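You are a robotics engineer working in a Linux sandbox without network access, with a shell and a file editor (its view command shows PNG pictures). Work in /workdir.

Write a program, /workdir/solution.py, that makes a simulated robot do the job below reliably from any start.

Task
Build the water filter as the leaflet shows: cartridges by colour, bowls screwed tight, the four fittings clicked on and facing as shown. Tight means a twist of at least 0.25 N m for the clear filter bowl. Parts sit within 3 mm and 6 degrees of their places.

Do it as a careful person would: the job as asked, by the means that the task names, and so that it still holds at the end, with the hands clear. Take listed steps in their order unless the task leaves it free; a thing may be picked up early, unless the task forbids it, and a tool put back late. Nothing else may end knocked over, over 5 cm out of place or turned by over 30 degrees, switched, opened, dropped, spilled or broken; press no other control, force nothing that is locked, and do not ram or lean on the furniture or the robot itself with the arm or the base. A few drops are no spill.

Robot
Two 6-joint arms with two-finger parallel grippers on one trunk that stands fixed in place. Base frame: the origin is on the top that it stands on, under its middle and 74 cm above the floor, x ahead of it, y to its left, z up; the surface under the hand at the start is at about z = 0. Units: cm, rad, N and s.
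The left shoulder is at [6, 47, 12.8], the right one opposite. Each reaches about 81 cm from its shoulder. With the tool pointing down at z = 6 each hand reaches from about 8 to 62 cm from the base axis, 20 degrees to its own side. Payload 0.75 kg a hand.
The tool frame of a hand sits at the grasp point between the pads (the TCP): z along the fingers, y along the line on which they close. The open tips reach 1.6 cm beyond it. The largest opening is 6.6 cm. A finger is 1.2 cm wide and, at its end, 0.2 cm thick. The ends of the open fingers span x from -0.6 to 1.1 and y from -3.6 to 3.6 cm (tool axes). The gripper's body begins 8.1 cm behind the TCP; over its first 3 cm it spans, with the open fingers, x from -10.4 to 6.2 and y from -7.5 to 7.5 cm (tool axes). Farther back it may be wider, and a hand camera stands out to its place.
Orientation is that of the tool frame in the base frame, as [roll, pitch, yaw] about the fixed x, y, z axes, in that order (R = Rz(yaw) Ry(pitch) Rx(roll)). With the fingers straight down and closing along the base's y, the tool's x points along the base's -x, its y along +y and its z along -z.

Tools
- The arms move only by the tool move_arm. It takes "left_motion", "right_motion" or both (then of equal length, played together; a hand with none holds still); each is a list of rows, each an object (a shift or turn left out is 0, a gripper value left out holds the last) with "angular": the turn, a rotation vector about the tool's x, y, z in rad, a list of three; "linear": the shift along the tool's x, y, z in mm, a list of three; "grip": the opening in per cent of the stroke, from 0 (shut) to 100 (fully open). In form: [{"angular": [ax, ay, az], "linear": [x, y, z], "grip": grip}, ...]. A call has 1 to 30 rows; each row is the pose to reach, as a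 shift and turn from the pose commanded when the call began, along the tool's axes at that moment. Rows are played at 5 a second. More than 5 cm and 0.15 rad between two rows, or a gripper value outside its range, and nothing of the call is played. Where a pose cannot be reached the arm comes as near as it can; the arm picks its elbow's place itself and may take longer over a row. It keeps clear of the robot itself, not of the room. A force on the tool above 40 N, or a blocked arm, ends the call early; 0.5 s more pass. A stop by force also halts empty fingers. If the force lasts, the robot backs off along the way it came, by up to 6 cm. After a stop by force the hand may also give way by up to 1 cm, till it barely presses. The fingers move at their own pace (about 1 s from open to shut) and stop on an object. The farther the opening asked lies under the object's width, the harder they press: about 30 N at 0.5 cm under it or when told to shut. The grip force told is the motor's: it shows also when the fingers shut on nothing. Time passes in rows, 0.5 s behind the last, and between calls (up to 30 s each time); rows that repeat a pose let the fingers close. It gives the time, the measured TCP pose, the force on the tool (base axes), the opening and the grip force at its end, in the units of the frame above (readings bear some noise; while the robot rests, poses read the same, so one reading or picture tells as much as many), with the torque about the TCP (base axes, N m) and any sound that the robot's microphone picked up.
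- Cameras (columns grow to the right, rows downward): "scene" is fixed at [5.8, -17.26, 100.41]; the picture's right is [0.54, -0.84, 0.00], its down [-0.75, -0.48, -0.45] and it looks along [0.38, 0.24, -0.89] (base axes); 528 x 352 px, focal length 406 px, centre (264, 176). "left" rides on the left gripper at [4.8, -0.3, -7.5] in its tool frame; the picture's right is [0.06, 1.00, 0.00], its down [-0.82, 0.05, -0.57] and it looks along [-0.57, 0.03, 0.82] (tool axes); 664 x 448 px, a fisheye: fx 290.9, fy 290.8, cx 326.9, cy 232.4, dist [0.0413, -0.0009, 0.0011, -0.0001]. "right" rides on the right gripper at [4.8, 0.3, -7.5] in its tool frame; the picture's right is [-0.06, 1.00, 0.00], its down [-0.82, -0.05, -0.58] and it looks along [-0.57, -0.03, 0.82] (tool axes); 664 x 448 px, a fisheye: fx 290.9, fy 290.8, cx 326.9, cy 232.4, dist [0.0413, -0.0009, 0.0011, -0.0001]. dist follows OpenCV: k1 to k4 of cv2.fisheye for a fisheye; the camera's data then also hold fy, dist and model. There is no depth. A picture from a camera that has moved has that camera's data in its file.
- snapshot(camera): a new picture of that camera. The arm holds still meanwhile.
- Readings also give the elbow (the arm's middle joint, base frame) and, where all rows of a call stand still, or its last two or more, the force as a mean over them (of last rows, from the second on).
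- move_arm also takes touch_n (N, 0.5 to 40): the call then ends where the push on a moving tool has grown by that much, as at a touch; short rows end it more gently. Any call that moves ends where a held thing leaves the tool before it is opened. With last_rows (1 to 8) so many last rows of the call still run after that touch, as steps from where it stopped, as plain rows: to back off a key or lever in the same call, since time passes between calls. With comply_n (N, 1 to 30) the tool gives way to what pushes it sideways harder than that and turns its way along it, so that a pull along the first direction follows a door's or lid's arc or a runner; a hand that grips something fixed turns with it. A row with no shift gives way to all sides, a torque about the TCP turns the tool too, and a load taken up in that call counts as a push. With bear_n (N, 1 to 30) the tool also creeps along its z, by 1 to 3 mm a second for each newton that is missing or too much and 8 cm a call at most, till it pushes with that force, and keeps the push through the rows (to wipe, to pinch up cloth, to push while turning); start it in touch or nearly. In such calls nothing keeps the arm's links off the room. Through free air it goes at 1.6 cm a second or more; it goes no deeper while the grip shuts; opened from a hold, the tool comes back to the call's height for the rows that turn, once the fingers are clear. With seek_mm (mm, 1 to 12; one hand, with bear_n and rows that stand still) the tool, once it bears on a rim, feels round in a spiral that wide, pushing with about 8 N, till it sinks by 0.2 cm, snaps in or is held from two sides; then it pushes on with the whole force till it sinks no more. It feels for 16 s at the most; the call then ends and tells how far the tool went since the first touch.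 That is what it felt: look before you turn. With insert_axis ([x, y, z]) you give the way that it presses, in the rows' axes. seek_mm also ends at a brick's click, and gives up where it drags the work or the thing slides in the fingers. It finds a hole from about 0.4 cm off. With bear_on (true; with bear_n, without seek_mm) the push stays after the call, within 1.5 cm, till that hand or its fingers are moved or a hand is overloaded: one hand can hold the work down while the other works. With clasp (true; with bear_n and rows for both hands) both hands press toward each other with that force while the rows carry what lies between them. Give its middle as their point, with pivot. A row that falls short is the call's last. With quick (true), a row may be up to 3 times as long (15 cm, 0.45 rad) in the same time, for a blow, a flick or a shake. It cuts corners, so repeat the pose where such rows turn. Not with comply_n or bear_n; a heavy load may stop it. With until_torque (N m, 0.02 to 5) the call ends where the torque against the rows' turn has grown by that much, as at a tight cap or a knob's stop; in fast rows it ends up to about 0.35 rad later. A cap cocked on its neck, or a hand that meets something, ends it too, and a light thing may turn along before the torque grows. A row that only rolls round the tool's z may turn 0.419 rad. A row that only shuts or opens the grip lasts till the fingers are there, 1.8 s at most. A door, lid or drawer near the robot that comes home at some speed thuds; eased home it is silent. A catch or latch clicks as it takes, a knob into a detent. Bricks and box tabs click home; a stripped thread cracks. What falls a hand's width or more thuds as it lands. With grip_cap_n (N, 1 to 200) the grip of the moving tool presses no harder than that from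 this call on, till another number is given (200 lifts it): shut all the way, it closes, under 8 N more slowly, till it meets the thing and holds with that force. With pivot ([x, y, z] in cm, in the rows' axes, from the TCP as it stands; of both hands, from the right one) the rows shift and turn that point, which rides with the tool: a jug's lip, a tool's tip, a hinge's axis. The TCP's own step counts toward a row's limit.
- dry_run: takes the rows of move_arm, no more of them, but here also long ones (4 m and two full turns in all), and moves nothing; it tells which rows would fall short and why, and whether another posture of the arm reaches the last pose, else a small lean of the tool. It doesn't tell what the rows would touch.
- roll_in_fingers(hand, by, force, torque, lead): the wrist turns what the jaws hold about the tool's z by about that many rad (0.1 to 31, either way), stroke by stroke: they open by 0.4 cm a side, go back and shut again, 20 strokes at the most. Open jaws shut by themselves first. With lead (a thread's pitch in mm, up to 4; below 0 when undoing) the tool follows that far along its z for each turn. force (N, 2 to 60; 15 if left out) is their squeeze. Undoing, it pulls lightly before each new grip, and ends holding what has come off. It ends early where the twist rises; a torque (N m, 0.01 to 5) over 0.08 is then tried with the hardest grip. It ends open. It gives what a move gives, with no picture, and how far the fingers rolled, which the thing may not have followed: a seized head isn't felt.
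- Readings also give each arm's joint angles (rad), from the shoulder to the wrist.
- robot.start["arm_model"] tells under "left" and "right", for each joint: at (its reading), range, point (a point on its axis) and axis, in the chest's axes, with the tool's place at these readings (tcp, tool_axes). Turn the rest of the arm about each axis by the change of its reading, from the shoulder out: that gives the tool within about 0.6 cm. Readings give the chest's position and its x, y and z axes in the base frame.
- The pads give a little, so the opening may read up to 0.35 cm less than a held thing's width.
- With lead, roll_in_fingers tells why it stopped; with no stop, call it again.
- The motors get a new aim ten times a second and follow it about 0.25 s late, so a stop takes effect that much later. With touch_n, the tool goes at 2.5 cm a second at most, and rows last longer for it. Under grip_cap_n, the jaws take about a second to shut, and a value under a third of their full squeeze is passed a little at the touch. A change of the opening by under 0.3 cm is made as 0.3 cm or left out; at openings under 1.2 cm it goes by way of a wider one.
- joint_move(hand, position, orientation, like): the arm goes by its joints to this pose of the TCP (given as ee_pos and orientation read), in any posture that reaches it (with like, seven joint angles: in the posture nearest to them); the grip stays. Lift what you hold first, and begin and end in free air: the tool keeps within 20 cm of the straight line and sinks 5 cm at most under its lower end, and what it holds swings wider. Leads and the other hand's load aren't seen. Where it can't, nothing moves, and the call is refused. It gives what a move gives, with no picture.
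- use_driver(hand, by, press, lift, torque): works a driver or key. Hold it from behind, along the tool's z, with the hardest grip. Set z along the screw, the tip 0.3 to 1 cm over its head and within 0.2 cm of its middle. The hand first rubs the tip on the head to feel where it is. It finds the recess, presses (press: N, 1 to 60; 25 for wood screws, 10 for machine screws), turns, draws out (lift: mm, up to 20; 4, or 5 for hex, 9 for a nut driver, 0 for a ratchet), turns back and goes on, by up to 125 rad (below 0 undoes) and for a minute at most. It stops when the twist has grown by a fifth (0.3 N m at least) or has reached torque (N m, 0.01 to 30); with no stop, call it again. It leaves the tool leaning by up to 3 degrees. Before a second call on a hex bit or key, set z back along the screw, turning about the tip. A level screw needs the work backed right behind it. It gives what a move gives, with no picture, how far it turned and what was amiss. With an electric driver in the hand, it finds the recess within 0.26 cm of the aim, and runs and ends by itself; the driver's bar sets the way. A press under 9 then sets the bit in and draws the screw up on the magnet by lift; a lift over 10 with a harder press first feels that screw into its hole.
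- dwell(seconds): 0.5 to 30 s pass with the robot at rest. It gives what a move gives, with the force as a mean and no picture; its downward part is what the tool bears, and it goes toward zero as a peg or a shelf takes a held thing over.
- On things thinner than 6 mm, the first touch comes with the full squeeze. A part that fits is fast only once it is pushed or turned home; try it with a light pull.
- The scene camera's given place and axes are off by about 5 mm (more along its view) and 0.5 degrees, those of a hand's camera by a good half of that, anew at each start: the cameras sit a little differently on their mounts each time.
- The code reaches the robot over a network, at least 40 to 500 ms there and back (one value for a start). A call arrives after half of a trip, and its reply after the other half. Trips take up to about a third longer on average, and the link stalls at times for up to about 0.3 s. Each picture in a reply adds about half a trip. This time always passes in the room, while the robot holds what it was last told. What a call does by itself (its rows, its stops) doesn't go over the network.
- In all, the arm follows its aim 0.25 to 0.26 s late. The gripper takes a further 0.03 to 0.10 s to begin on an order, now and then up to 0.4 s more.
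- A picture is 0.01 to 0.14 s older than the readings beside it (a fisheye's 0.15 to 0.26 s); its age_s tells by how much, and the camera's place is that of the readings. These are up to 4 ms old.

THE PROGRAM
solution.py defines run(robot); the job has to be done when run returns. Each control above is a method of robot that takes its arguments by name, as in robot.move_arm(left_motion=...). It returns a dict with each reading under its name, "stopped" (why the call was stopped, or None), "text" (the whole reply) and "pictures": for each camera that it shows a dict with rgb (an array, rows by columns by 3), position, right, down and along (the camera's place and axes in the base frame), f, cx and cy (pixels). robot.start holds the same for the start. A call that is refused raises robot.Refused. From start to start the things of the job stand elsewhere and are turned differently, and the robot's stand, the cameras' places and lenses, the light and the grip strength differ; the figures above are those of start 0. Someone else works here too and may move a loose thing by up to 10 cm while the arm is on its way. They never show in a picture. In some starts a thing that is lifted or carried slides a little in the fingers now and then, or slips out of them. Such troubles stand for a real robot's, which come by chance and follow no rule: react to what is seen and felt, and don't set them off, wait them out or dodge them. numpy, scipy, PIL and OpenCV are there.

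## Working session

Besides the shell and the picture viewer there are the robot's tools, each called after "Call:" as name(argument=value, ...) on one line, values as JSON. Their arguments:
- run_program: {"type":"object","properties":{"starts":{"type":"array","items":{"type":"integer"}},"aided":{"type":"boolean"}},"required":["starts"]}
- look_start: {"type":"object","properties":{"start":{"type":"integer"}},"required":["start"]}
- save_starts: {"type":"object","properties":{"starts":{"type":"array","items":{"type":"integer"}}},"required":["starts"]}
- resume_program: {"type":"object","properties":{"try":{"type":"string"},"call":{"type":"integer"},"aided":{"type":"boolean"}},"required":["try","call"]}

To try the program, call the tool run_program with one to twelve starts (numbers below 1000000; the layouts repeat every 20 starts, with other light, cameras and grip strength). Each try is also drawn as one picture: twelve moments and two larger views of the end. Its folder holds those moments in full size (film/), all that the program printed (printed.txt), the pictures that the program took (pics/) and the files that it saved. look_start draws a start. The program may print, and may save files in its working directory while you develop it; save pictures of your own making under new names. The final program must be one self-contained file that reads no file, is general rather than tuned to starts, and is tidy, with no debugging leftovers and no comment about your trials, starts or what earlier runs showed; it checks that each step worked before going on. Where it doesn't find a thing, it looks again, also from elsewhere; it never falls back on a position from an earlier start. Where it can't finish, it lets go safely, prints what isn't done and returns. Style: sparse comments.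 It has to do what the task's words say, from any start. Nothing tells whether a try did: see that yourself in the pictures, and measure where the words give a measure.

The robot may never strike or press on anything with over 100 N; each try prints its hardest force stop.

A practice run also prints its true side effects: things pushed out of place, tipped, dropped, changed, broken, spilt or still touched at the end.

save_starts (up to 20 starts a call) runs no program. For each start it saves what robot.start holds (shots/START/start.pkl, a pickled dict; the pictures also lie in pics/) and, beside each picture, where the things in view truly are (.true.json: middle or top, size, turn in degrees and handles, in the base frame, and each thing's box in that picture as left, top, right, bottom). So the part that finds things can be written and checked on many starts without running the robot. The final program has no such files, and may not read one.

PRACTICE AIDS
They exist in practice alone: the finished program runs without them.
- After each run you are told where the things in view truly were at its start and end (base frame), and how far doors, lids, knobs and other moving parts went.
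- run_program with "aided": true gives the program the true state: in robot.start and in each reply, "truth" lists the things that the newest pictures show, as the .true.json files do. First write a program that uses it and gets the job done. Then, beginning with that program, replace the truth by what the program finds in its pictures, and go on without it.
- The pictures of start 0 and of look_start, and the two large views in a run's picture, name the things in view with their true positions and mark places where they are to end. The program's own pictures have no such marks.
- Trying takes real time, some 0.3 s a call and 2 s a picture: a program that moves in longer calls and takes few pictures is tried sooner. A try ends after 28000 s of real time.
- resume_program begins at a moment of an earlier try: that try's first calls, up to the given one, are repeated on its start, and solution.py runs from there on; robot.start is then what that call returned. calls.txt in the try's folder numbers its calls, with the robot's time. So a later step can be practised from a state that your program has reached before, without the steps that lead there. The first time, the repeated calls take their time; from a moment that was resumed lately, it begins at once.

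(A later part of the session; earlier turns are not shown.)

```bash
cd /workdir && cat src/b_vision.py; cat dev/harness.py dev/xl.py dev/full.py dev/x_some.py dev/x_drop.py dev/plans.py
```

```text
class Solid:
    """A convex piece of one colour."""

    def __init__(self, points, colour=None, weight=1.0):
        hull = ConvexHull(points)
        self.colour, self.weight = colour, weight
        self.points = hull.points[hull.vertices]
        self.centre = (self.points.min(0) + self.points.max(0)) / 2
        self.radius = np.linalg.norm(self.points - self.centre, axis=1).max()
        self.planes, face = np.unique(hull.equations.round(6), axis=0, return_inverse=True)
        face = face.ravel()
        f, k = np.nonzero(face[:, None] < face[hull.neighbors])
        self.faces = np.c_[face[f], face[hull.neighbors[f, k]]]
        self.a = hull.points[hull.simplices[f, (k + 1) % 3]]
        self.b = hull.points[hull.simplices[f, (k + 2) % 3]]

    def outline(self, eye, step):
        """Points on the silhouette, `step` radians apart, with their outward normals."""
        front = self.planes[:, :3] @ eye + self.planes[:, 3] > 0
        rim = front[self.faces[:, 0]] != front[self.faces[:, 1]]
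        a, b = self.a[rim], self.b[rim]
        n = np.cross(a - eye, b - eye)
        span = np.arctan2(np.linalg.norm(n, axis=1), np.sum((a - eye) * (b - eye), axis=1))
        n = unit(n) * np.sign(n @ (eye - self.centre))[:, None]
        run = np.cumsum(span)
        at = np.arange(step / 2, span.sum(), max(step, span.sum() / 160))
        i = np.searchsorted(run, at)
        return b[i] + (a[i] - b[i]) * ((run[i] - at) / span[i])[:, None], n[i]

    def hit(self, eye, rays):
        """Distance along each ray at which it enters the piece."""
        depth = np.full(len(rays), np.inf)
        to = self.centre - eye
        near = np.nonzero(to @ to - np.maximum(rays @ to, 0) ** 2 < self.radius ** 2)[0]
        slope = rays[near] @ self.planes[:, :3].T + 1e-12
        t = -(self.planes[:, :3] @ eye + self.planes[:, 3]) / slope
        enter = np.where(slope < 0, t, 0).max(1)
        through = enter < np.where(slope > 0, t, np.inf).min(1)
        depth[near[through]] = enter[through]
        return depth


def lathe(profile, colour=None, at=(0, 0, 0), axis=Z, weight=1.0, sides=32):
    """A convex solid of revolution from (radius, height) pairs."""
    u = unit(np.cross(axis, X if abs(axis[0]) < 0.9 else Y))
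    a = np.arange(sides)[:, None] * 2 * np.pi / sides
    circle = np.cos(a) * u + np.sin(a) * np.cross(axis, u)
    return Solid(np.vstack([circle * r + axis * h + at for r, h in profile]), colour, weight)


def block(low, high, colour=None, bevel=0.0, weight=1.0):
    """A box; a bevel rounds its edges."""
    signs = np.array([[x, y, z] for x in (-1, 1) for y in (-1, 1) for z in (-1, 1)])
    middle, half = np.add(low, high) / 2, np.subtract(high, low) / 2 - bevel
    ball = unit(np.array([[x, y, z] for x in (0, 1) for y in (0, 1) for z in (0, 1)][1:], float))
    return Solid(np.vstack([middle + s * (half + bevel * ball) for s in signs]), colour, weight)


class Tube:
    """A round bar along a path."""

    def __init__(self, path, radius, colour, weight=1.0):
        run = np.r_[0, np.cumsum(np.linalg.norm(np.diff(path, axis=0), axis=1))]
        at = np.arange(0, run[-1], radius / 2)
        self.path = np.array([np.interp(at, run, c) for c in np.transpose(path)]).T
        self.along = unit(np.gradient(self.path, axis=0))
        self.radius, self.colour, self.weight = radius, colour, weight
        self.points = np.vstack([self.path[::4] + side * radius * axis for axis in (X, Y, Z) for side in (1, -1)])

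    def outline(self, eye, step):
        run = np.cumsum(np.linalg.norm(np.gradient(unit(self.path - eye), axis=0), axis=1))
        i = np.unique(np.searchsorted(run, np.arange(0, run[-1], step)))
        path = self.path[i]
        across = unit(np.cross(self.along[i], path - eye))
        back = self.radius * (eye - path) / np.sum((eye - path) ** 2, axis=1, keepdims=True)
        n = unit(np.vstack([back + across, back - across]))
        return np.vstack([path, path]) + self.radius * n, n

    def hit(self, eye, rays):
        to = self.path - eye
        ahead = rays @ to.T
        inside = self.radius ** 2 - np.sum(to ** 2, axis=1) + ahead ** 2
        return np.where((inside > 0) & (ahead > 0), ahead - np.sqrt(np.abs(inside)), np.inf).min(1)


COLOURS = {
    'red': (lambda r, g, b: r - np.maximum(g, b), 0.5),
    'blue': (lambda r, g, b: b - r, 0.45),
    'band': (lambda r, g, b: b - r, 0.2),
    'yellow': (lambda r, g, b: (r + g) / 2 - b, 0.35),
    'green': (lambda r, g, b: g - r, 0.25),
    'dark': (lambda r, g, b: -np.maximum(np.maximum(r, g), b), None),
    'mirror': (lambda r, g, b: -g, None),
    'white': (lambda r, g, b: 1.5 * np.minimum(np.minimum(r, g), b), None),
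    'glass': (lambda r, g, b: 2 * (b - r), None),
    'grey': (lambda r, g, b: 5 * (r + b - 2 * g), None),
    'chrome': (lambda r, g, b: g, None),
}
FAINT = {'glass': 1.5, 'grey': 1.0, 'mirror': 1.0, 'chrome': 2.5}  # for these, any contrast counts as an edge


def gradient(picture, blur):
    picture = cv2.GaussianBlur(picture, (0, 0), blur)
    return np.dstack([cv2.Sobel(picture, cv2.CV_32F, *d) for d in ((1, 0), (0, 1))])


def busy(light):
    """Where a picture is full of highlights, as it is on chrome."""
    share = np.clip(2.5 * np.linalg.norm(gradient(light, 0.8), axis=2) - 0.25, 0, 1)
    for step, size in ((cv2.MORPH_CLOSE, 5), (cv2.MORPH_OPEN, 7), (cv2.MORPH_ERODE, 3)):
        share = cv2.morphologyEx(share, step, cv2.getStructuringElement(cv2.MORPH_ELLIPSE, (size, size)))
    return share


def sample(picture, uv):
    uv = uv.astype(np.float32)
    return cv2.remap(picture, uv[..., 0], uv[..., 1], cv2.INTER_LINEAR, borderMode=cv2.BORDER_REPLICATE)


class View:
    """A picture with its camera; `read` is the camera's pose as the robot tells it."""

    def __init__(self, picture):
        self.rgb = np.asarray(picture['rgb'], np.float32)
        self.size = np.array(self.rgb.shape[1::-1])
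        axes = np.array([picture[k] for k in ('right', 'down', 'along')], float).T
        self.read = frame(picture['position'], Rotation.from_matrix(axes).as_matrix())
        self.f = np.array([picture['f'], picture.get('fy', picture['f'])])
        self.c = np.array([picture['cx'], picture['cy']]) - 0.5
        self.dist = picture.get('dist')
        self.fisheye = picture.get('model') == 'fisheye'
        self.slopes, self.busy = {}, busy(self.shade('chrome'))

    def bend(self, angle):
        if not self.fisheye:
            return np.tan(np.minimum(angle, 1.5))
        return angle * np.polyval(np.r_[self.dist[::-1], 1], angle ** 2)

    def pixel(self, P):
        off = np.hypot(P[..., 0], P[..., 1]) + 1e-12
        return P[..., :2] * (self.bend(np.arctan2(off, P[..., 2])) / off)[..., None] * self.f + self.c

    def ray(self, uv):
        xy = (np.asarray(uv, float) - self.c) / self.f
        table = np.linspace(0, 1.5, 600)
        angle = np.interp(np.linalg.norm(xy, axis=-1), self.bend(table), table)[..., None]
        return np.concatenate([unit(xy) * np.sin(angle), np.cos(angle)], axis=-1)

    def inside(self, uv, margin=4):
        ok = np.all((uv > margin) & (uv < self.size - 1 - margin), axis=-1)
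        return ok & (np.linalg.norm(uv - self.c, axis=-1) < self.size[0] / 2 - 8) if self.fisheye else ok

    def shade(self, colour, rgb=None):
        """How much each pixel is of a colour."""
        rgb = np.log((self.rgb if rgb is None else rgb) + 12)
        return COLOURS[colour][0](rgb[..., 0], rgb[..., 1], rgb[..., 2])

    def slope(self, colour):
        """The blurred gradient of a colour."""
        if colour not in self.slopes:
            shade, least = 0.4 * self.busy if colour == 'chrome' else self.shade(colour), COLOURS[colour][1]
            self.slopes[colour] = gradient(np.clip(shade, 0.3 * least, 1.5 * least) if least else shade, 1.8)
        return self.slopes[colour]


def first_hit(scene, rays):
    """For rays of the camera: the depth and colour of the first piece of the scene they meet."""
    depth, colour = np.full(len(rays), np.inf), np.full(len(rays), '', object)
    for pieces, T in scene:
        eye, local = inv(T)[:3, 3], rays @ T[:3, :3]
        for piece in pieces:
            d = piece.hit(eye, local)
            nearer = d < depth
            depth[nearer], colour[nearer] = d[nearer], piece.colour
    return depth, colour


class Edges:
    """The visible outline of a model at pose T in the camera's frame."""

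    def __init__(self, view, pieces, T, others=(), spacing=3.0):
        self.view = view
        eye = inv(T)[:3, 3]
        found = [(*p.outline(eye, spacing / view.f[0]), i) for i, p in enumerate(pieces) if p.colour and p.weight]
        P, N = np.vstack([f[0] for f in found]), np.vstack([f[1] for f in found])
        index = np.concatenate([np.full(len(f[0]), f[2]) for f in found])
        colour = np.array([p.colour for p in pieces], object)[index]
        Pc, Nc = carry(T, P), N @ T[:3, :3].T
        uv, depth = view.pixel(Pc), np.linalg.norm(Pc, axis=1)
        scene = [(pieces, T), *others]
        _, colour_in = first_hit(scene, unit(unit(Pc) - 2 * Nc / view.f[0]))
        depth_on, _ = first_hit(scene, unit(unit(Pc) + 0.3 * Nc / view.f[0]))
        depth_out, colour_out = first_hit(scene, unit(unit(Pc) + 3 * Nc / view.f[0]))
        seen = view.inside(uv) & (colour_in == colour) & (colour_out != colour) & (depth_on > depth - 0.05)
        seen &= (depth_out > depth) | (np.not_equal(colour_out, None) & (depth_out > depth - 0.5))
        seen &= (colour != 'glass') | (colour_out != 'band')
        along = view.pixel(Pc + 0.01 * unit(np.cross(Pc, Nc))) - uv
        normal = unit(along[:, ::-1] * [1, -1])
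        normal *= np.sign(np.sum(normal * (view.pixel(Pc + 0.01 * Nc) - uv), axis=1))[:, None]
        self.P, self.uv, self.normal = P[seen], uv[seen], normal[seen]
        self.colour, self.index = colour[seen], index[seen]
        self.weight = np.array([p.weight for p in pieces])[self.index]

    def response(self, uv, reach):
        """Strength of an edge of the right kind at whole pixels along each normal."""
        steps = np.arange(-reach - 2, reach + 3)
        line = uv[:, None] + steps[:, None] * self.normal[:, None]
        side = self.normal[:, None, ::-1] * [1, -1]
        rgb = sum(sample(self.view.rgb, line + k * side) for k in (-1, 0, 1)) / 3
        change = np.linalg.norm(rgb[:, 2:] - rgb[:, :-2], axis=2)
        score = np.zeros((len(uv), 2 * reach + 1))
        for colour in set(self.colour):
            mine = self.colour == colour
            shade, least = self.view.shade(colour, rgb[mine]), COLOURS[colour][1]
            score[mine] = shade[:, :-4] - shade[:, 4:]
            if colour == 'grey':
                change[mine] = 0.6 * change[mine] + 70 * np.maximum(shade[:, :-2] - shade[:, 2:], 0)
            if colour in FAINT:
                light = np.log(rgb[mine] + 12)
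                contrast = FAINT[colour] * np.abs(light[:, :-4] - light[:, 4:]).max(2)
                score[mine] = contrast + np.maximum(score[mine], 0)
            if colour == 'chrome':
                outside = sample(self.view.busy, line[mine, 4:] + 2 * self.normal[mine, None])
                score[mine] = np.minimum(contrast, 0.6) * (1 - 0.85 * outside)
            if least:
                score[mine] *= np.clip(2 * shade[:, :-4] / least - 1, 0, 1) * np.clip(1.5 - shade[:, 4:] / np.maximum(shade[:, :-4], 0.01), 0.5, 1)
        return np.clip(score, 0, 0.6) * self.view.inside(line[:, 2:-2], 2), change

    def search(self, reach):
        """Looks along each normal for the edge; keeps its pixel and how sure it is."""
        score, change = self.response(self.uv, reach)
        left, mid, right = change[:, :-2], change[:, 1:-1], change[:, 2:]
        offset = np.arange(-reach, reach + 1)
        peak = score * (mid >= left) * (mid > right) * np.clip(mid / 12, 0, 1) * (mid / (mid.max(1, keepdims=True) + 1e-6)) ** 0.3
        i, k = np.arange(len(score)), np.argmax(peak * np.exp(-0.5 * (offset / reach) ** 2), axis=1)
        fine = 0.5 * (left[i, k] - right[i, k]) / np.minimum(left[i, k] - 2 * mid[i, k] + right[i, k], -1e-6)
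        self.found = self.uv + (offset[k] + np.clip(fine, -0.5, 0.5))[:, None] * self.normal
        self.sure = np.clip((peak[i, k] - 0.08) / 0.2, 0, 1)

    def tinted(self):
        """Where a piece that has no hue shows one."""
        hue = np.ptp(np.log(sample(self.view.rgb, (self.uv - 3 * self.normal)[None])[0] + 12), axis=1)
        return (hue > 0.45) & np.isin(self.colour, ('dark', 'white', 'grey'))

    def pixels(self, T):
        return self.view.pixel(carry(T, self.P))

    def misfit(self, T):
        return np.sum((self.pixels(T) - self.found) * self.normal, axis=1)

    def support(self, uv):
        """For each of many placings of the outline: the share of it that lies on edges."""
        uv, score = uv.astype(np.float32), np.zeros(len(uv))
        for colour in set(self.colour):
            mine = self.colour == colour
            slope = cv2.remap(self.view.slope(colour), uv[:, mine, 0], uv[:, mine, 1], cv2.INTER_NEAREST)
            fall = -np.sum(slope * self.normal[mine], axis=2)
            score += np.clip(2.5 * fall, 0, 1) @ self.weight[mine]
        return score / (self.weight.sum() + 5)


class Fit:
    """Lays a model on a picture's edges.

    place(x) is its pose in the camera's frame, for `size` unknowns x of unit spread;
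    others(T) lists what else is in view when it stands at T.
    """

    def __init__(self, view, pieces, place, size, others):
        self.place = place

        def edges(spacing):
            T = place(self.x)
            return Edges(view, pieces, T, others(T), spacing)

        results = []
        for rough in (True, False):
            self.x, self.cov = np.zeros(size), np.eye(size)
            if rough:
                self.scatter(edges(5.0))
            for reach in (6, 4, 3, 2):
                outline = edges(3.0)
                if len(outline.P) < 10:
                    break
                self.refine(outline, reach)
            good = np.zeros(len(outline.P), bool)
            if len(good) >= 10:
                good = (np.abs(outline.misfit(place(self.x))) < 1.2) & (outline.sure > 0.3) & ~outline.tinted()
            count = good @ outline.weight
            results.append((count / max(outline.weight.sum(), 1), count, self.x, self.cov, outline, good))
            if results[-1][0] > 0.85:
                break
        self.share, self.count, self.x, self.cov, self.edges, self.good = max(results, key=lambda r: r[0] * r[1])

    def slopes(self, measure):
        now = measure(self.place(self.x))
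        return now, np.array([measure(self.place(self.x + 1e-3 * d)) - now for d in np.eye(len(self.x))]) / 1e-3

    def scatter(self, edges):
        """Tries many placings along the unknowns that move the outline most."""
        if len(edges.P) < 6:
            return
        uv, J = self.slopes(edges.pixels)
        ways, size, _ = np.linalg.svd(J.reshape(len(J), -1), full_matrices=False)
        ways = ways[:, size > 0.7 * np.sqrt(len(uv))]
        J, best, random = np.tensordot(ways.T, J, 1), np.zeros((1, ways.shape[1])), np.random.default_rng(0)
        for scale, count in ((1.3, 4000), (0.35, 1500), (0.12, 800)):
            tries = best[random.integers(len(best), size=count)] + scale * random.normal(size=(count, len(J)))
            tries = np.vstack([best, tries])
            score = edges.support(uv + np.tensordot(tries, J, 1)) - 0.004 * np.sum(tries ** 2, axis=1)
            best = tries[np.argsort(-score)[:20]]
        self.x = ways @ best[0]

    def refine(self, edges, reach):
        edges.search(reach)
        r, J = self.slopes(edges.misfit)
        step, least = np.zeros(len(J)), max(0.6, reach / 4)
        for width in np.geomspace(reach, least, 6):
            w = edges.sure * edges.weight / (1 + ((r + step @ J) / width) ** 2) ** 2 / (2 * least) ** 2
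            self.cov = np.linalg.inv((J * w) @ J.T + np.eye(len(J)))
            step = -self.cov @ (J @ (w * r) + self.x)
        self.x = self.x + step


def scan(view, camera, pieces, cells, size, others):
    """The best supported pose in each cell of a level grid, the best first."""
    found = []
    for cell in cells:
        T = inv(camera) @ cell
        if not view.inside(view.pixel(T[:3, 3]), 0):
            continue
        edges = Edges(view, pieces, T, others, spacing=4.0)
        if len(edges.P) < 12:
            continue
        steps = np.linspace(-size / 2, size / 2, int(size * view.f[0] / norm(T[:3, 3]) / 3) + 2)
        shifts = np.array([[x, y, 0] for x in steps for y in steps])
        score = edges.support(view.pixel(carry(T, edges.P) + (shifts @ camera[:3, :3])[:, None]))
        found.append((score.max(), frame(shifts[score.argmax()]) @ cell))
    return sorted(found, key=SCORE, reverse=True)
import pickle, time, base64, zlib, traceback
np.set_printoptions(precision=2, suppress=True, linewidth=200)
class Spy:
    def __init__(s, robot, n=0):
        s.r, s.start, s.Refused, s.n, s.truth, s.out = robot, robot.start, robot.Refused, n, None, open('log.txt', 'w')
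        s.clock = 0; s.snaps = 0
    def __getattr__(s, name):
        def f(**kw):
            t0 = time.time(); r = getattr(s.r, name)(**kw); s.n += 1; dt = f'[{time.time()-t0:.1f}s {r.get("clock", s.clock):.0f}]'
            s.clock = r.get('clock', s.clock)
            if r.get('truth'): s.truth = r['truth']
            opts = {k: v for k, v in kw.items() if 'motion' not in k and k not in ('like', 'position', 'orientation')}
            side = kw.get('hand') or ('left' if 'left_motion' in kw else 'right')
            if name == 'snapshot': s.snaps += 1; log('  #', s.n, dt, 'snapshot', kw['camera'], s.snaps)
            else:
                extra = [l for l in r['text'].split('\n') if not l.startswith(('left_', 'right_', 'clock', 'chest', 'left joints', 'right joints'))]
                log('  #', s.n, dt, name, len(kw.get(side + '_motion', [])), opts or '', r.get(side + '_ee_pos'), 'F', r.get(side + '_wrist_force'), 'T', r.get(side + '_torque'), 'o', r.get(side + '_opening'), r.get(side + '_gripper_force'), r['stopped'] or '', ' | '.join(extra))
            return r
        return f
SPY = None
def log(*a):
    print(*a, file=SPY.out, flush=True)
def say(*a):
    log(*a); print(*a)
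ALL = {k.name: k for k in KIT}
ARMF = ['q', 'aim', 'aim_known', 'bias', 'told_mount', 'mount', 'mount_share', 'width', 'hold', 'opening', 'looked_from', 'snapped', 'stopped', 'torque']
GRIPS = [g for k in KIT for g in k.grips]
def state(job):
    return dict(n=SPY.n, model={k: SPY.start[k] for k in ('arm_model', 'chest position', 'chest axes')}, x=job.x, doubt=job.doubt, stands=job.stands,
        things=[(t.kind.name, {k: v for k, v in vars(t).items() if k != 'kind'}) for t in job.things],
        arms=[({k: getattr(a, k) for k in ARMF}, job.things.index(a.held) if a.held else None, GRIPS.index(a.grasp) if a.grasp else None) for a in job.arms])
def mark(job, tag):
    pickle.dump(state(job), open(f'ck_{tag}.pkl', 'wb')); log('CHECKPOINT', tag, SPY.n, 'clock', SPY.clock)
def restore(robot, s):
    job = Job.__new__(Job); job.robot = robot; job.things = []
    job.x, job.doubt, job.stands, job.landmarks = s['x'].copy(), s['doubt'].copy(), s['stands'], list(BASE.pieces)
    for name, d in s['things']:
        t = Thing(ALL[name], frame(), STANDING); vars(t).update(d); job.things.append(t)
        if t.seat is not None: job.fix(t, next(st[1] for st in STEPS if st[0] is t.kind and norm((st[1] - t.seat)[:3, 3]) < 1))
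    job.arms = []
    for side, (d, h, g) in zip(('left', 'right'), s['arms']):
        a = Arm.__new__(Arm); vars(a).update(d); a.robot, a.side, a.sign = robot, side, 1 if side == 'left' else -1
        a.chain = Chain(s['model'], side); a.held = None if h is None else job.things[h]; a.grasp = None if g is None else GRIPS[g]
        a.x = job.x[job.share(side)]; job.arms.append(a)
    job.left, job.right = job.arms
    return job
RESUME = None
JOB = None
def begin(robot):
    global SPY, JOB
    SPY = Spy(robot)
    if RESUME:
        s = pickle.loads(zlib.decompress(base64.b64decode(RESUME))); SPY.n = s['n']; SPY.start = {**robot.start, **s['model']}
        JOB = restore(SPY, s)
    else: JOB = Job(SPY)
    return JOB
_look = Arm.look
def look(self):
    v = _look(self); v.n = SPY.n; v.fits = []
    pickle.dump(dict(state=state(JOB), side=self.side, truth=SPY.truth, view={k: (x.astype(np.uint8) if k == 'rgb' else x) for k, x in vars(v).items() if k not in ('arm', 'fingers', 'slopes', 'fits', 'busy')}), open(f'view_{v.n:04d}.pkl', 'wb'))
    return v
Arm.look = look
_fit = Fit.__init__
def fit_init(self, view, pieces, *a, **k):
    _fit(self, view, pieces, *a, **k)
    name = next((kind.name for kind in [BASE, *KIT] if kind.pieces[0] is pieces[0]), 'fingers')
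    if SPY: log('      fit', getattr(view, 'n', 0), name, f'{self.share:.2f} {self.count:.0f}', f'|x|={norm(self.x):.1f}', self.x if len(self.x) == 6 else '')
    if SPY and hasattr(view, 'fits') and len(self.good):
        view.fits.append((name, self.edges.pixels(self.place(self.x)), self.good)); pickle.dump(view.fits, open(f'fits_{view.n:04d}.pkl', 'wb'))
Fit.__init__ = fit_init
def truths(word=''):
    T = SPY.truth or []
    T = T['things'] if isinstance(T, dict) else T
    return [(t['name'], t['centre'], t.get('yaw'), t.get('tilt')) for t in T if word in t['name']]
def mine(word,T): return min(truths(word),key=lambda t:norm(np.array(t[1][:2])-T[:2,3]),default=None)
def nearest(job,kind): return min((t for t in job.things if t.kind is kind and t.seat is None),key=lambda t:norm(t.pose[:2,3]-job.base()[:2,3]))
def brief(a):
    if isinstance(a,Arm): return a.side
    if isinstance(a,Thing): return a.kind.name+brief(a.pose)
    if isinstance(a,Kind): return a.name
    if isinstance(a,Take): return f'<{a.cost:.1f} {a.arm.side} g{GRIPS.index(a.grip) if a.grip in GRIPS else ""} lean {180-tilt_of(a.on):.0f} side {heading_of(a.on):.0f} lift {a.lift:.2f} to h{heading_of(a.goal@a.on):.0f} l{180-tilt_of(a.goal@a.on):.0f} goal {brief(a.goal)}>'
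    if isinstance(a,np.ndarray): return f'{a[:3,3]}t{tilt_of(a):.0f}h{heading_of(a):.0f}' if a.shape==(4,4) else str(a)
    if isinstance(a,(list,tuple)): return '('+' '.join(brief(x) for x in a[:6])+')'
    if isinstance(a,float): return f'{a:.2f}'
    return 'view' if isinstance(a,View) else 'fn' if callable(a) else str(a)
def traced(cls,name,loud=False):
    f=getattr(cls,name)
    def g(self,*a,**k):
        try: r=f(self,*a,**k)
        except Exception as e:
            if not getattr(e,'told',0): e.told=1; log(f'!! {SPY.n} {name}: {type(e).__name__} {e}')
            raise
        (say if loud else log)(f'{SPY.n} {name}',brief(a),'->',brief(r)); return r
    setattr(cls,name,g)
for _n in 'insert set_down push_home touch screw sweep stroke pick align release plan refind inspect push_ring offset find_base calibrate travel free_hands advance'.split(): traced(Job,_n)
traced(Arm,'press'); traced(Arm,'settle')
_jfit=Job.fit
def jfit(self,kind,seat,*a):
    mark(self,f'{SPY.n:04d}'); log('=====',kind.name,seat[:3,3]); return _jfit(self,kind,seat,*a)
Job.fit=jfit
_watch=Job.watch
def watch(self,arm,*a,**k):
    try: return _watch(self,arm,*a,**k)
    finally:
        if arm.held:
            T=arm.hand()@arm.hold; log('   held',brief(T),'hold',arm.hold[:3,3],'lean',round(180-tilt_of(arm.hold),1),'truth',mine(arm.held.kind.name.split()[-1],T))
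Job.watch=watch
_review=Job.review
def review(self,arm,thing,seat):
    _review(self,arm,thing,seat); off=inv(self.base()@seat)@thing.pose
    log(f'{SPY.n} REVIEW',thing.kind.name,off[:3,3],f'tilt {tilt_of(off):.1f} yaw {heading_of(off):.1f}','truth',mine(thing.kind.name.split()[-1],thing.pose),'base',self.x[-3:]*[1,1,57.3],truths('base'))
Job.review=review
_place=Job.place
def place(self,arm,goal):
    log(f'{SPY.n} PLACE',brief(arm.held),arm.side,brief(goal)); return _place(self,arm,goal)
Job.place=place
_ident=Job.identify
def identify(self,views,thing,S):
    log('   sightings',[(o,round(f.share,2),int(f.count),brief(f.pose)) for f,o in S]); r=_ident(self,views,thing,S); log('   IDENT',r and (round(r.share,2),int(r.count),brief(r.pose))); return r
Job.identify=identify
ONLY=None
def run(robot):
    job=begin(robot); t0=time.time()
    try:
        if not RESUME: job.prepare()
        bad=[]
        for kind,seat,place in job.to_do():
            if ONLY and kind not in ONLY: continue
            if kind is PLUG and any(k in CARTRIDGES.values() and abs(y-seat[1,3])<1 for k,y in bad): continue
            try: job.fit(kind,seat)
            except Trouble as e:
                say('SKIP',SPY.n,kind.name,place,e); bad.append((kind,seat[1,3]))
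                job.free_hands()
                for arm in job.arms: job.park(arm)
                job.things=[t for t in job.things if not t.lost]
                SPY.snapshot(camera='scene'); log('TRUTH',truths())
    except Trouble as e: say('Stopped:',e)
    except Exception: say(traceback.format_exc()[-900:])
    mark(job,'end')
    if ONLY: job.to_do=lambda: []
    job.finish(); SPY.snapshot(camera='scene'); log('TRUTH',truths()); say('calls',SPY.n,'pics',SPY.snaps,'real',round(time.time()-t0))
_run=run
def run(robot):
    n=which(robot); keep=SOME[n]
    STEPS[:]=[STEPS[k] for k in keep]
    global ONLY; ONLY=list(KIT)
    _run(robot)
# PLAN: start -> [(step, what)], what = ('drop', share of the way, height of its lowest point) | ('off', dx, dy) | ('twist',) | None
_run=run; TODO=[None]
_travel=Job.travel
def travel(self,arm,goal):
    w=TODO[0]
    if arm.held and w and w[0]=='drop':
        TODO[0]=None; self.climb(arm,w[2]); s=arm.hand()
        if w[1]: arm.move(self.over(arm,twist(gap(s,goal)*w[1]*[1,1,0,1,1,1],s[:3,3])@s,w[2]))
        t=arm.let_go(); arm.grip(arm.opening+1.0); arm.grip(0); log('DROPPED',t.kind.name,brief(t.pose)); raise Trouble('test drop of '+t.kind.name)
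    return _travel(self,arm,goal)
Job.travel=travel
_align=Job.align
def align(self,arm,goal,h,within):
    w=TODO[0]
    if w and w[0]=='off': TODO[0]=None; goal=frame((w[1],w[2],0))@goal
    return _align(self,arm,goal,h,within)
Job.align=align
_rev=Job.review
def rev(self,arm,thing,seat):
    w=TODO[0]
    if w and w[0]=='twist' and self.strokes:
        TODO[0]=None; log('TWIST before',(SPY.snapshot(camera=arm.side) and 0),mine('bowl',arm.hand()))
        arm.grip(0)
        for k in range(12):
            start, axis = arm.hand(), carry(self.base() @ seat, (0, 0, 0))
            if k==0: s0=start; arm.regain()
            aims,_,_=arm.course([twist(np.r_[0,0,0,0,0,np.radians(0.5*(k+1))],axis)@s0])
            arm.send(aims*3); SPY.snapshot(camera=arm.side); log('TWIST',k,round(heading_of(arm.hand())-heading_of(s0),2),arm.torque,mine('bowl',arm.hand()))
        arm.relax(); arm.grip(STROKE)
    return _rev(self,arm,thing,seat)
Job.review=rev; Job.strokes=0
_stroke=Job.stroke
def stroke(self,*a): self.strokes+=1; return _stroke(self,*a)
Job.stroke=stroke
_ref=Job.refind
def refind(self,thing,poses):
    try: return _ref(self,thing,poses)
    finally: log(f'{SPY.n} REFOUND',not thing.lost,brief(thing),thing.middle(),'truth',mine(thing.kind.name.split()[-1],thing.pose))
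Job.refind=refind
_fit2=Job.fit
def run(robot):
    plan=PLAN[which(robot)]; STEPS[:]=[STEPS[k] for k,_ in plan]; whats=[w for _,w in plan]
    global ONLY; ONLY=list(KIT)
    def fit(self,kind,seat):
        TODO[0]=whats[[s[1] is seat for s in STEPS].index(True)]; return _fit2(self,kind,seat)
    Job.fit=fit
    _run(robot)
"""offline: the plans for the true layouts"""
import sys; sys.path.insert(0,'/workdir/dev')
from show import *
exec(open('/workdir/dev/xl.py').read().split('def traced')[0])
class R:
    def __init__(s,n): s.start=pickle.load(open(f'/workdir/shots/{n}/start.pkl','rb'))
def layout(n):
    job=Job(R(n)); T=json.load(open(glob.glob(f'/workdir/shots/{n}/pics/*scene*.true.json')[0])); T=T['things'] if isinstance(T,dict) else T
    b=next(t for t in T if 'base' in t['name']); job.x[-3:]=*b['centre'][:2],np.radians((b['yaw']+45)%90-45)
    L=[(RING,-13,y) for y in (18.5,26,33.5)]+[(PLUG,-4.5,y) for y in (18.5,26,33.5)]+[(CARTRIDGES[c],3.5,y) for c,y in (('green',18.5),('yellow',26),('dark',33.5))]
    L+=[(BOWL,3,-20),(BOWL,3,-30),(BOWL,-6,-33.5),(ELBOW,-13,8),(GAUGE,-13,-1),(LEVER,-11.75,-9.5),(SPOUT,-9,-21.5)]
    for k,x,y in L:
        P=job.base()@frame((x,y,0)); job.things.append(Thing(k,P@k.rest,STANDING)); job.stands=np.vstack([job.stands,posts_of(k.stand,P)])
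    return job
def walk(job,thing,seat,out):
    for _ in range(4):
        take=job.plan(thing,seat)
        if take and norm(gap(take.goal,seat)[:3])>0.1: out.append('VIA'+brief(take)); thing.pose=job.base()@take.goal
        else: out.append(brief(take and take._replace(cost=take.cost/3)).split(' goal')[0]); return take
if __name__=='__main__':
  for n in map(int,sys.argv[1:]):
    job=layout(n); print('start',n,job.x[-3:])
    for kind,seat,place in STEPS:
        t0=time.time(); thing=nearest(job,kind); out=[]; walk(job,thing,seat,out); thing.pose=job.base()@seat
        if kind is BOWL: out.append(brief(job.sweep(thing,seat)))
        job.fix(thing,seat); print('  ',kind.name[-9:],place[-1],*out,f'{time.time()-t0:.1f}s')
```

```bash
cd /workdir && cat /tmp/ed.py; nproc; python3 dev/build.py >/dev/null; cp solution.py /tmp/sol_new.py; (time python3 dev/plans.py 0 9 19) 2>&1 | cut -c1-260; head -5 dev/show.py; cat dev/build.py
```

```text
def sub(f,a,b,count=1):
    s=open(f).read(); assert a in s,(f,a); open(f,'w').write(s.replace(a,b,count))
def cut(f,a,b,new):
    s=open(f).read(); i=s.index(a); j=s.index(b,i); open(f,'w').write(s[:i]+new+s[j:])
2
start 0 [40.4  -2.5   0.02]
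   seal ring 3 <5.8 left g0 lean 45 side 10 lift 0.00 to h-50 l45 0.2s
   seal ring 2 <2.8 left g0 lean 25 side -0 lift 0.00 to h-30 l25 0.1s
   seal ring 1 <0.3 left g0 lean 5 side -0 lift 0.00 to h-0 l5 0.1s
   cartridge 3 <6.3 left g5 lean 50 side -0 lift 0.00 to h-60 l50 0.1s
   cartridge 2 <3.7 left g13 lean 35 side -0 lift 0.00 to h-40 l35 0.1s
   cartridge 1 <1.6 left g3 lean 15 side -0 lift 0.00 to h-20 l15 0.1s
   end plug 3 <6.3 left g1 lean 50 side -0 lift 0.00 to h-60 l50 0.2s
   end plug 2 <3.8 left g1 lean 35 side -0 lift 0.00 to h-40 l35 0.2s
   end plug 1 <1.9 left g1 lean 20 side -0 lift 0.00 to h-20 l20 0.2s
   bowl 1 VIA<15.5 right g10 lean 15 side -0 lift 0.00 to h10 l15 goal [-10.5   4.    0. ]t0h10> <3.1 left g10 lean 25 side -10 lift 0.00 to h-30 l25 (left 10 25 -105) 13.8s
   bowl 2 <5.7 right g10 lean 25 side 10 lift 0.00 to h40 l25 (right 20 105 0) 0.4s
   bowl 3 <2.1 right g10 lean 15 side -0 lift 0.00 to h30 l15 (right 0 65 -65) 0.4s
   gauge n <2.4 left g15 lean 20 side -0 lift 0.00 to h-0 l20 0.0s
   let elbow n <0.4 left g18 lean 5 side -0 lift 0.00 to h-0 l5 0.0s
   lever n <0.1 right g7 lean 5 side -0 lift 0.00 to h-0 l5 0.0s
   spout n <9.4 right g20 lean 5 side 180 lift 0.00 to h180 l5 0.0s
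start 9 [31.4   0.5   0.02]
   seal ring 3 <3.0 left g0 lean 30 side -0 lift 0.00 to h-30 l30 0.1s
   seal ring 2 <1.1 left g0 lean 5 side -0 lift 0.00 to h-0 l5 0.1s
   seal ring 1 <6.7 left g0 lean 10 side -160 lift 0.00 to h0 l10 0.1s
   cartridge 3 <3.9 left g5 lean 35 side -0 lift 0.00 to h-50 l35 0.1s
   cartridge 2 <1.6 left g13 lean 15 side -0 lift 0.00 to h-20 l15 0.1s
   cartridge 1 <0.1 left g3 lean 5 side -0 lift 0.00 to h-0 l5 0.1s
   end plug 3 <4.0 left g1 lean 35 side -0 lift 0.00 to h-50 l35 0.2s
   end plug 2 <1.9 left g1 lean 15 side -0 lift 0.00 to h-40 l15 0.1s
   end plug 1 <0.4 left g1 lean 5 side -0 lift 0.00 to h-0 l5 0.1s
   bowl 1 VIA<7.3 right g10 lean 15 side -0 lift 0.00 to h20 l15 goal [-10.5   4.    0. ]t0h20> <0.3 left g10 lean 5 side -20 lift 0.00 to h-0 l5 (left 0 65 -65) 17.9s
   bowl 2 <4.0 right g10 lean 25 side 10 lift 0.00 to h40 l25 (left 15 25 -105) 0.5s
   bowl 3 <1.5 right g10 lean 5 side -0 lift 0.00 to h40 l5 (right 0 65 -65) 0.5s
   gauge n <0.3 left g15 lean 5 side -0 lift 0.00 to h-0 l5 0.0s
   let elbow n <0.4 left g18 lean 5 side -0 lift 0.00 to h-0 l5 0.0s
   lever n <0.1 right g7 lean 5 side -0 lift 0.00 to h-0 l5 0.0s
   spout n <9.4 right g20 lean 5 side 180 lift 0.00 to h180 l5 0.0s
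start 19 [41.3  -2.3  -0.02]
   seal ring 3 <5.9 left g0 lean 45 side 10 lift 0.00 to h-50 l45 0.1s
   seal ring 2 <3.0 left g0 lean 30 side -0 lift 0.00 to h-20 l30 0.1s
   seal ring 1 <0.5 left g0 lean 5 side -0 lift 0.00 to h-0 l5 0.1s
   cartridge 3 <6.5 left g5 lean 50 side -0 lift 0.00 to h-50 l50 0.1s
   cartridge 2 <3.8 left g13 lean 35 side -0 lift 0.00 to h-40 l35 0.1s
   cartridge 1 <1.8 left g3 lean 20 side -0 lift 0.00 to h-10 l20 0.1s
   end plug 3 <6.4 left g1 lean 50 side -0 lift 0.00 to h-50 l50 0.2s
   end plug 2 <3.9 left g1 lean 35 side -0 lift 0.00 to h-40 l35 0.2s
   end plug 1 <2.1 left g1 lean 20 side -0 lift 0.00 to h-20 l20 0.2s
   bowl 1 VIA<16.7 right g10 lean 20 side -0 lift 0.00 to h10 l20 goal [-10.5   4.    0. ]t0h10> <3.3 left g10 lean 30 side -10 lift 0.00 to h-20 l30 (left 15 20 -110) 17.0s
   bowl 2 <6.4 right g10 lean 25 side 10 lift 0.00 to h50 l25 (right 25 105 0) 0.4s
   bowl 3 <2.2 right g10 lean 20 side -0 lift 0.00 to h20 l20 (right 0 65 -65) 0.5s
   gauge n <2.0 left g15 lean 20 side -0 lift 0.00 to h-0 l20 0.0s
   let elbow n <0.4 left g18 lean 5 side -0 lift 0.00 to h-0 l5 0.0s
   lever n <0.1 right g7 lean 5 side -0 lift 0.00 to h-0 l5 0.0s
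   spout n <9.4 right g20 lean 5 side 180 lift 0.00 to h180 l5 0.0s

real	0m55.996s
user	0m51.790s
sys	0m4.359s
import sys; sys.path.insert(0,'/workdir/dev')
from vis import *
import os
exec(open('/workdir/dev/harness.py').read().split('_look = Arm.look')[0])
def rundir(r): return sorted(glob.glob(f'/workdir/runs/{int(r):03d}_*'))[0] if str(r).isdigit() else '/workdir/runs/'+r
"""build.py [dev scripts] [checkpoint.pkl]: joins src/*.py (and dev scripts) into solution.py"""
import sys, glob, base64, zlib, pickle
parts=[open(f).read().strip('\n') for f in sorted(glob.glob('/workdir/src/*.py'))]
for f in sys.argv[1:]:
    if f.endswith('.pkl'):
        parts.append('RESUME = %r'%base64.b64encode(zlib.compress(open(f,'rb').read())).decode()); print('resume at call',pickle.load(open(f,'rb'))['n'])
    else: parts.append(open(f).read().strip('\n'))
open('/workdir/solution.py','w').write('\n\n\n'.join(parts)+'\n')
compile(open('/workdir/solution.py').read(),'solution.py','exec')
```

```bash
cd /workdir && grep -E "start|bowl|spout" /tmp/plans_old.txt | cut -c1-260; cat dev/kin.py
```

```text
start 0 [40.4  -2.5   0.02]
   bowl 1 VIA<15.5 right g10 lean 15 side -0 lift 0.00 to h20 l15 goal [-10.5   4.    0. ]t0h20> <3.0 left g10 lean 30 side -20 lift 0.00 to h-20 l30 (left 10 25 -105) 13.3s
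   bowl 2 <4.3 right g10 lean 30 side -0 lift 0.00 to h50 l30 (right 20 105 0) 0.4s
   bowl 3 <2.0 right g10 lean 20 side -0 lift 0.00 to h20 l20 (right 0 65 -65) 0.4s
   spout n <9.4 right g19 lean 5 side 180 lift 0.00 to h180 l5 0.0s
start 9 [31.4   0.5   0.02]
   bowl 1 VIA<8.8 right g10 lean 15 side -0 lift 0.00 to h20 l15 goal [-10.5   4.    0. ]t0h20> <0.7 left g10 lean 5 side -20 lift 0.00 to h-0 l5 (left 0 65 -65) 14.4s
   bowl 2 <3.3 right g10 lean 30 side -0 lift 0.00 to h40 l30 (left 15 25 -105) 0.4s
   bowl 3 <1.8 right g10 lean 5 side -0 lift 0.00 to h10 l5 (right 0 65 -65) 0.4s
   spout n <9.4 right g19 lean 5 side 180 lift 0.00 to h180 l5 0.0s
start 19 [41.3  -2.3  -0.02]
   bowl 1 VIA<16.2 right g10 lean 20 side -0 lift 0.00 to h20 l20 goal [-10.5   4.    0. ]t0h20> <3.1 left g10 lean 30 side -20 lift 0.00 to h-30 l30 (left 15 20 -110) 14.4s
   bowl 2 <4.5 right g10 lean 35 side 10 lift 0.00 to h50 l35 (right 30 115 0) 0.5s
   bowl 3 <2.2 right g10 lean 20 side -0 lift 0.00 to h30 l20 (right 0 65 -65) 0.5s
   spout n <9.4 right g19 lean 5 side 180 lift 0.00 to h180 l5 0.0s
"""kin.py STEP [N] [-v]: kinematic dry runs of the recovery from fallen poses, on checkpoints of run 031"""
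import sys; sys.path.insert(0,'/workdir/dev')
from show import *
from multiprocessing import Pool
from collections import Counter
exec(open('/workdir/dev/xl.py').read().split('def traced')[0])
S=dict(job=None,worst=(9,''),phase='',thing=None,log=[])
def note(job,P,posts,name,extra=0):
    r=np.minimum(job.room(P,posts),P[:,2]-MAT)+extra; k=r.argmin()
    if r[k]<S['worst'][0]: S['worst']=(r[k],f'{name} in {S["phase"]}',P[k],posts[np.argmin([job.room(P[k],p[None]) for p in posts])],S['picks'])
def check(arm):
    job=S['job']; hand=arm.hand(); posts=job.posts(S['thing'])
    for name,P in (('shank',both(SHANK,arm.opening)),('housing',HOUSING)): note(job,carry(hand,P),posts,name)
    if arm.held and S['phase']=='travel': note(job,carry(hand@arm.hold,arm.held.kind.points[::2]),posts,'load',0.5)
def send(self,aims,**how):
    self.opening=max(self.width,S.get('w',0) if self.width==0 else 0)
    for aim in aims:
        q=aim+self.lag(aim,0); jump=np.abs(q-self.q).max(); self.q=q; check(self)
        if jump>0.6: S['log'].append(f'joint jump {jump:.1f} in {S["phase"]}'); S['flip']=1
    self.aim=aims[-1]; self.opening=max(self.width,S.get('w',0) if self.width==0 else 0); return True
def jump(self,aim): self.q=aim+self.lag(aim,0); self.aim,self.aim_known=aim,True
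Arm.send=send; Arm.jump=jump; Arm.learn=lambda *a:None; Arm.lag=lambda *a:np.zeros(6)
Arm.press=lambda self,goal,force: self.move(goal)
def settle(self,goal,*a,**k):
    self.q=self.joints(goal,self.q)[0]; return norm(gap(self.hand(),goal)[:3])<0.2
Arm.settle=settle
Job.look=lambda self,arm,hand=None: hand is not None and self.travel(arm,self.within_reach(arm,hand))
Job.see=lambda *a,**k: True; Job.see_held=lambda *a,**k: True
def phased(name):
    f=getattr(Job,name)
    def g(self,*a,**k):
        old,S['phase']=S['phase'],name
        if name=='pick': S['w']=a[1].grip.width-0.1; S['log'].append('pick '+brief(a[0])+brief(a[1])); S['picks']+=1
        try: return f(self,*a,**k)
        except Trouble as e:
            if not hasattr(e,'at'): e.at=name
            raise
        finally: S['phase']=old
    setattr(Job,name,g)
for n in 'travel pick set_down align insert leave'.split(): phased(n)
class Done(Exception): pass
def review(self,arm,thing,seat):
    self.leave(arm,thing)
    if not thing.kind.faces or abs(heading_of(seat))<5: raise Done
Job.review=review
def trial(a):
    step,k=a; rng=np.random.default_rng(1000*step+k); r=f'031_start{[8,9,10,12,13,14,15,16,17,18,19][k%11]}'
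    job=restore(None,pickle.load(open(sorted(glob.glob(rundir(r)+'/ck_0*.pkl'))[step],'rb'))); kind,seat,_=STEPS[step]; thing=nearest(job,kind)
    for t in job.things: t.tries=[]
    job.left.snapped=job.right.snapped=False
    S.update(job=job,worst=(9,''),thing=thing,log=[],picks=0,flip=0)
    falls=[R for R in kind.falls() if R[2,2]<0.9 and not (kind is BOWL and R[2,2]<-0.9)] or [np.eye(3)]
    posts=np.vstack([job.posts(thing),job.stands])
    for _ in range(500):
        share=rng.random()*(rng.random()<0.4); p=thing.pose[:3,3]*(1-share)+share*(job.base()@seat)[:3,3]+rng.normal(size=3)*3.5; p[2]=MAT
        T=kind.laid(turn(Z*rng.random()*6.3)@falls[rng.integers(len(falls))],p); P=carry(T,kind.points); L=carry(inv(job.base()),P)
        if job.room(P,posts).min()>0 and L[:,0].min()>-17.5 and L[:,0].max()<8.5 and abs(L[:,1]).max()<38: break
    thing.place(T); first=brief(inv(job.base())@T); t0=time.time(); result='too many'; errors=[]
    for _ in range(8):
        try: job.advance(thing,seat)
        except Done: result='ok'; break
        except Trouble as e:
            e=f"{getattr(e,'at','')}: {str(e).split('[')[0]}"; S['log'].append('!! '+e); errors.append(e)
            try: job.free_hands()
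            except Trouble as e2: result='stuck: '+e; break
            if errors[-2:]==[e,e] : result=e; break
    if result=='ok' and errors: result='ok after '+errors[0]
    if S['worst'][0]<0: result+=' HIT '+S['worst'][1]
    if S['flip']: result+=' FLIP'
    return k,result,S['picks'],first,(round(float(S['worst'][0]),1),*S['worst'][1:]),time.time()-t0,S['log']
if __name__=='__main__':
    for step in map(int,sys.argv[1].split(',')):
        ks=range(int(sys.argv[2])) if ':' not in sys.argv[2] else map(int,sys.argv[2].strip(':').split(':'))
        R=Pool(2).map(trial,[(step,k) for k in ks],1)
        print(STEPS[step][0].name,'picks',dict(Counter(r[2] for r in R if r[1].startswith('ok'))),f'{np.mean([r[5] for r in R]):.0f}s')
        for res,c in Counter(r[1] for r in R).most_common(): print('  ',c,res,'' if res=='ok' else [r[0] for r in R if r[1]==res])
        if '-v' in sys.argv:
            for r in R: print(r[:5],*r[6],sep='\n     ')
```

```bash
cd /workdir && ls runs | grep -E "^03[48]" | tr '\n' ' '; for r in runs/034_*; do echo $r; awk '/===== spout/{f=1} f' $r/log.txt | grep -E "offset|held" | cut -c1-150 | head -12; done 2>/dev/null | head -70
```

```text
034_start0 034_start1 034_start2 034_start3 034_start4 034_start5 034_start6 034_start7 038_start0 038_start1 038_start10 038_start11 038_start12 038_start2 038_start3 038_start4 038_start5 038_start6 038_start7 038_start8 runs/034_start0
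   held [ 31.34 -24.29   3.71]t5h-0 hold [0.04 0.   4.08] lean 5.0 truth None
   held [ 35.71 -14.3    6.09]t0h1 hold [ 0.1  -0.    4.08] lean 5.0 truth None
182 offset (right [ -4.41 -11.6    2.6 ]t0h-0) -> [0.04 0.04 2.49]
   held [ 35.72 -14.27   5.37]t0h1 hold [ 0.11 -0.    4.08] lean 5.0 truth None
188 offset (right [ -4.41 -11.6    2.6 ]t0h-0) -> [0.04 0.08 1.77]
194 offset (right [ -4.41 -11.6    2.6 ]t0h-0) -> [ 0.09 -0.07  0.6 ]
   held [ 35.7  -14.34   4.21]t0h1 hold [ 0.07 -0.    4.09] lean 5.0 truth None
195 offset (right [ -4.41 -11.6    2.6 ]t0h-0) -> [0.04 0.01 0.61]
   held [ 35.74 -14.27   3.92]t0h1 hold [ 0.07 -0.01  4.1 ] lean 5.0 truth None
197 offset (right [ -4.41 -11.6    2.6 ]t0h-0) -> [0.08 0.08 0.32]
197 offset (right [ -4.41 -11.6    2.6 ]t0h-0) -> [0.08 0.08 0.32]
runs/034_start1
   held [ 25.23 -23.55   3.75]t6h-5 hold [-0.04 -0.01  3.99] lean 5.0 truth None
   held [ 30.3  -13.83   6.11]t0h-3 hold [-0.02 -0.01  3.98] lean 5.0 truth None
183 offset (right [ -4.41 -11.6    2.6 ]t0h-0) -> [ 0.05 -0.08  2.51]
   held [ 30.28 -13.74   5.34]t0h-3 hold [-0.02 -0.01  3.98] lean 5.0 truth None
187 offset (right [ -4.41 -11.6    2.6 ]t0h-0) -> [0.03 0.01 1.74]
188 offset (right [ -4.41 -11.6    2.6 ]t0h-0) -> [0.02 0.03 0.59]
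   held [ 30.28 -13.75   4.19]t0h-3 hold [-0.01 -0.02  3.99] lean 5.0 truth None
189 offset (right [ -4.41 -11.6    2.6 ]t0h-0) -> [0.04 0.   0.59]
   held [ 30.4  -13.68   3.92]t0h-3 hold [ 0.01 -0.03  3.99] lean 5.0 truth None
191 offset (right [ -4.41 -11.6    2.6 ]t0h-0) -> [0.15 0.07 0.32]
191 offset (right [ -4.41 -11.6    2.6 ]t0h-0) -> [0.15 0.07 0.32]
runs/034_start2
   held [ 31.47 -22.54   3.64]t6h-0 hold [-0.06 -0.01  4.06] lean 5.2 truth None
   held [ 35.71 -12.43   6.05]t0h1 hold [-0.05 -0.01  4.05] lean 5.2 truth None
229 offset (right [ -4.41 -11.6    2.6 ]t0h-0) -> [-0.04 -0.02  2.45]
   held [ 35.73 -12.41   5.34]t0h2 hold [-0.05 -0.    4.05] lean 5.2 truth None
232 offset (right [ -4.41 -11.6    2.6 ]t0h-0) -> [-0.02  0.01  1.74]
233 offset (right [ -4.41 -11.6    2.6 ]t0h-0) -> [-0.02  0.02  0.66]
   held [ 35.73 -12.43   4.28]t0h2 hold [-0.05 -0.    4.05] lean 5.2 truth None
234 offset (right [ -4.41 -11.6    2.6 ]t0h-0) -> [-0.01 -0.02  0.68]
   held [ 35.84 -12.37   3.91]t0h2 hold [-0.05 -0.    4.05] lean 5.2 truth None
236 offset (right [ -4.41 -11.6    2.6 ]t0h-0) -> [0.11 0.04 0.31]
236 offset (right [ -4.41 -11.6    2.6 ]t0h-0) -> [0.11 0.04 0.31]
runs/034_start3
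   held [ 25.68 -25.22   3.74]t5h-2 hold [-0.04 -0.    4.04] lean 5.1 truth None
   held [ 25.59 -25.31   6.71]t5h-2 hold [-0.04 -0.    4.04] lean 5.1 truth None
   held [ 25.67 -25.26   2.97]t5h-2 hold [-0.04 -0.    4.04] lean 5.1 truth None
   held [ 25.67 -25.26   1.32]t6h-2 hold [-0.08 -0.01  4.04] lean 5.1 truth None
   held [ 25.7  -25.21   3.78]t6h-3 hold [-0.05  0.    4.03] lean 4.9 truth None
   held [ 30.31 -15.44   6.1 ]t0h-0 hold [ 0.02 -0.01  4.03] lean 4.9 truth None
220 offset (right [ -4.41 -11.6    2.6 ]t0h-0) -> [ 0.07 -0.07  2.5 ]
   held [ 30.29 -15.46   5.29]t0h-0 hold [ 0.03 -0.01  4.03] lean 4.9 truth None
223 offset (right [ -4.41 -11.6    2.6 ]t0h-0) -> [ 0.05 -0.09  1.69]
227 offset (right [ -4.41 -11.6    2.6 ]t0h-0) -> [ 0.02 -0.05  0.71]
   held [ 30.29 -15.43   4.29]t0h-1 hold [ 0.03 -0.    4.02] lean 4.9 truth None
228 offset (right [ -4.41 -11.6    2.6 ]t0h-0) -> [ 0.05 -0.05  0.69]
runs/034_start4
   held [ 29.73 -21.34   3.74]t6h-4 hold [0. 0. 4.] lean 5.0 truth None
   held [ 34.68 -11.63   6.1 ]t0h-2 hold [ 0.06 -0.01  4.  ] lean 5.0 truth None
189 offset (right [ -4.41 -11.6    2.6 ]t0h-0) -> [-0.04 -0.04  2.5 ]
   held [ 34.63 -11.67   5.32]t0h-3 hold [0.06 0.   4.  ] lean 5.0 truth None
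193 offset (right [ -4.41 -11.6    2.6 ]t0h-0) -> [-0.08 -0.09  1.72]
196 offset (right [ -4.41 -11.6    2.6 ]t0h-0) -> [ 0.03 -0.04  0.64]
   held [ 34.73 -11.63   4.25]t0h-2 hold [ 0.06 -0.    4.  ] lean 5.0 truth None
197 offset (right [ -4.41 -11.6    2.6 ]t0h-0) -> [ 0.02 -0.04  0.65]
   held [ 34.78 -11.57   3.85]t0h-2 hold [0.04 0.01 3.99] lean 5.0 truth None
199 offset (right [ -4.41 -11.6    2.6 ]t0h-0) -> [0.07 0.02 0.25]
199 offset (right [ -4.41 -11.6    2.6 ]t0h-0) -> [0.07 0.02 0.25]
runs/034_start5
   held [ 27.07 -25.43   3.61]t5h-0 hold [ 0.   -0.01  4.02] lean 5.1 truth None
   held [ 31.48 -15.4    6.11]t0h1 hold [0.06 0.01 4.01] lean 5.1 truth None
183 offset (right [ -4.41 -11.6    2.6 ]t0h-0) -> [-0.07  0.04  2.51]
   held [ 31.41 -15.47   5.38]t0h1 hold [ 0.06 -0.01  4.  ] lean 5.1 truth None
186 offset (right [ -4.41 -11.6    2.6 ]t0h-0) -> [-0.13 -0.03  1.78]
190 offset (right [ -4.41 -11.6    2.6 ]t0h-0) -> [-0.   -0.03  0.56]
   held [ 31.52 -15.45   4.17]t0h1 hold [ 0.06 -0.02  4.  ] lean 5.1 truth None
191 offset (right [ -4.41 -11.6    2.6 ]t0h-0) -> [-0.02 -0.    0.57]
```

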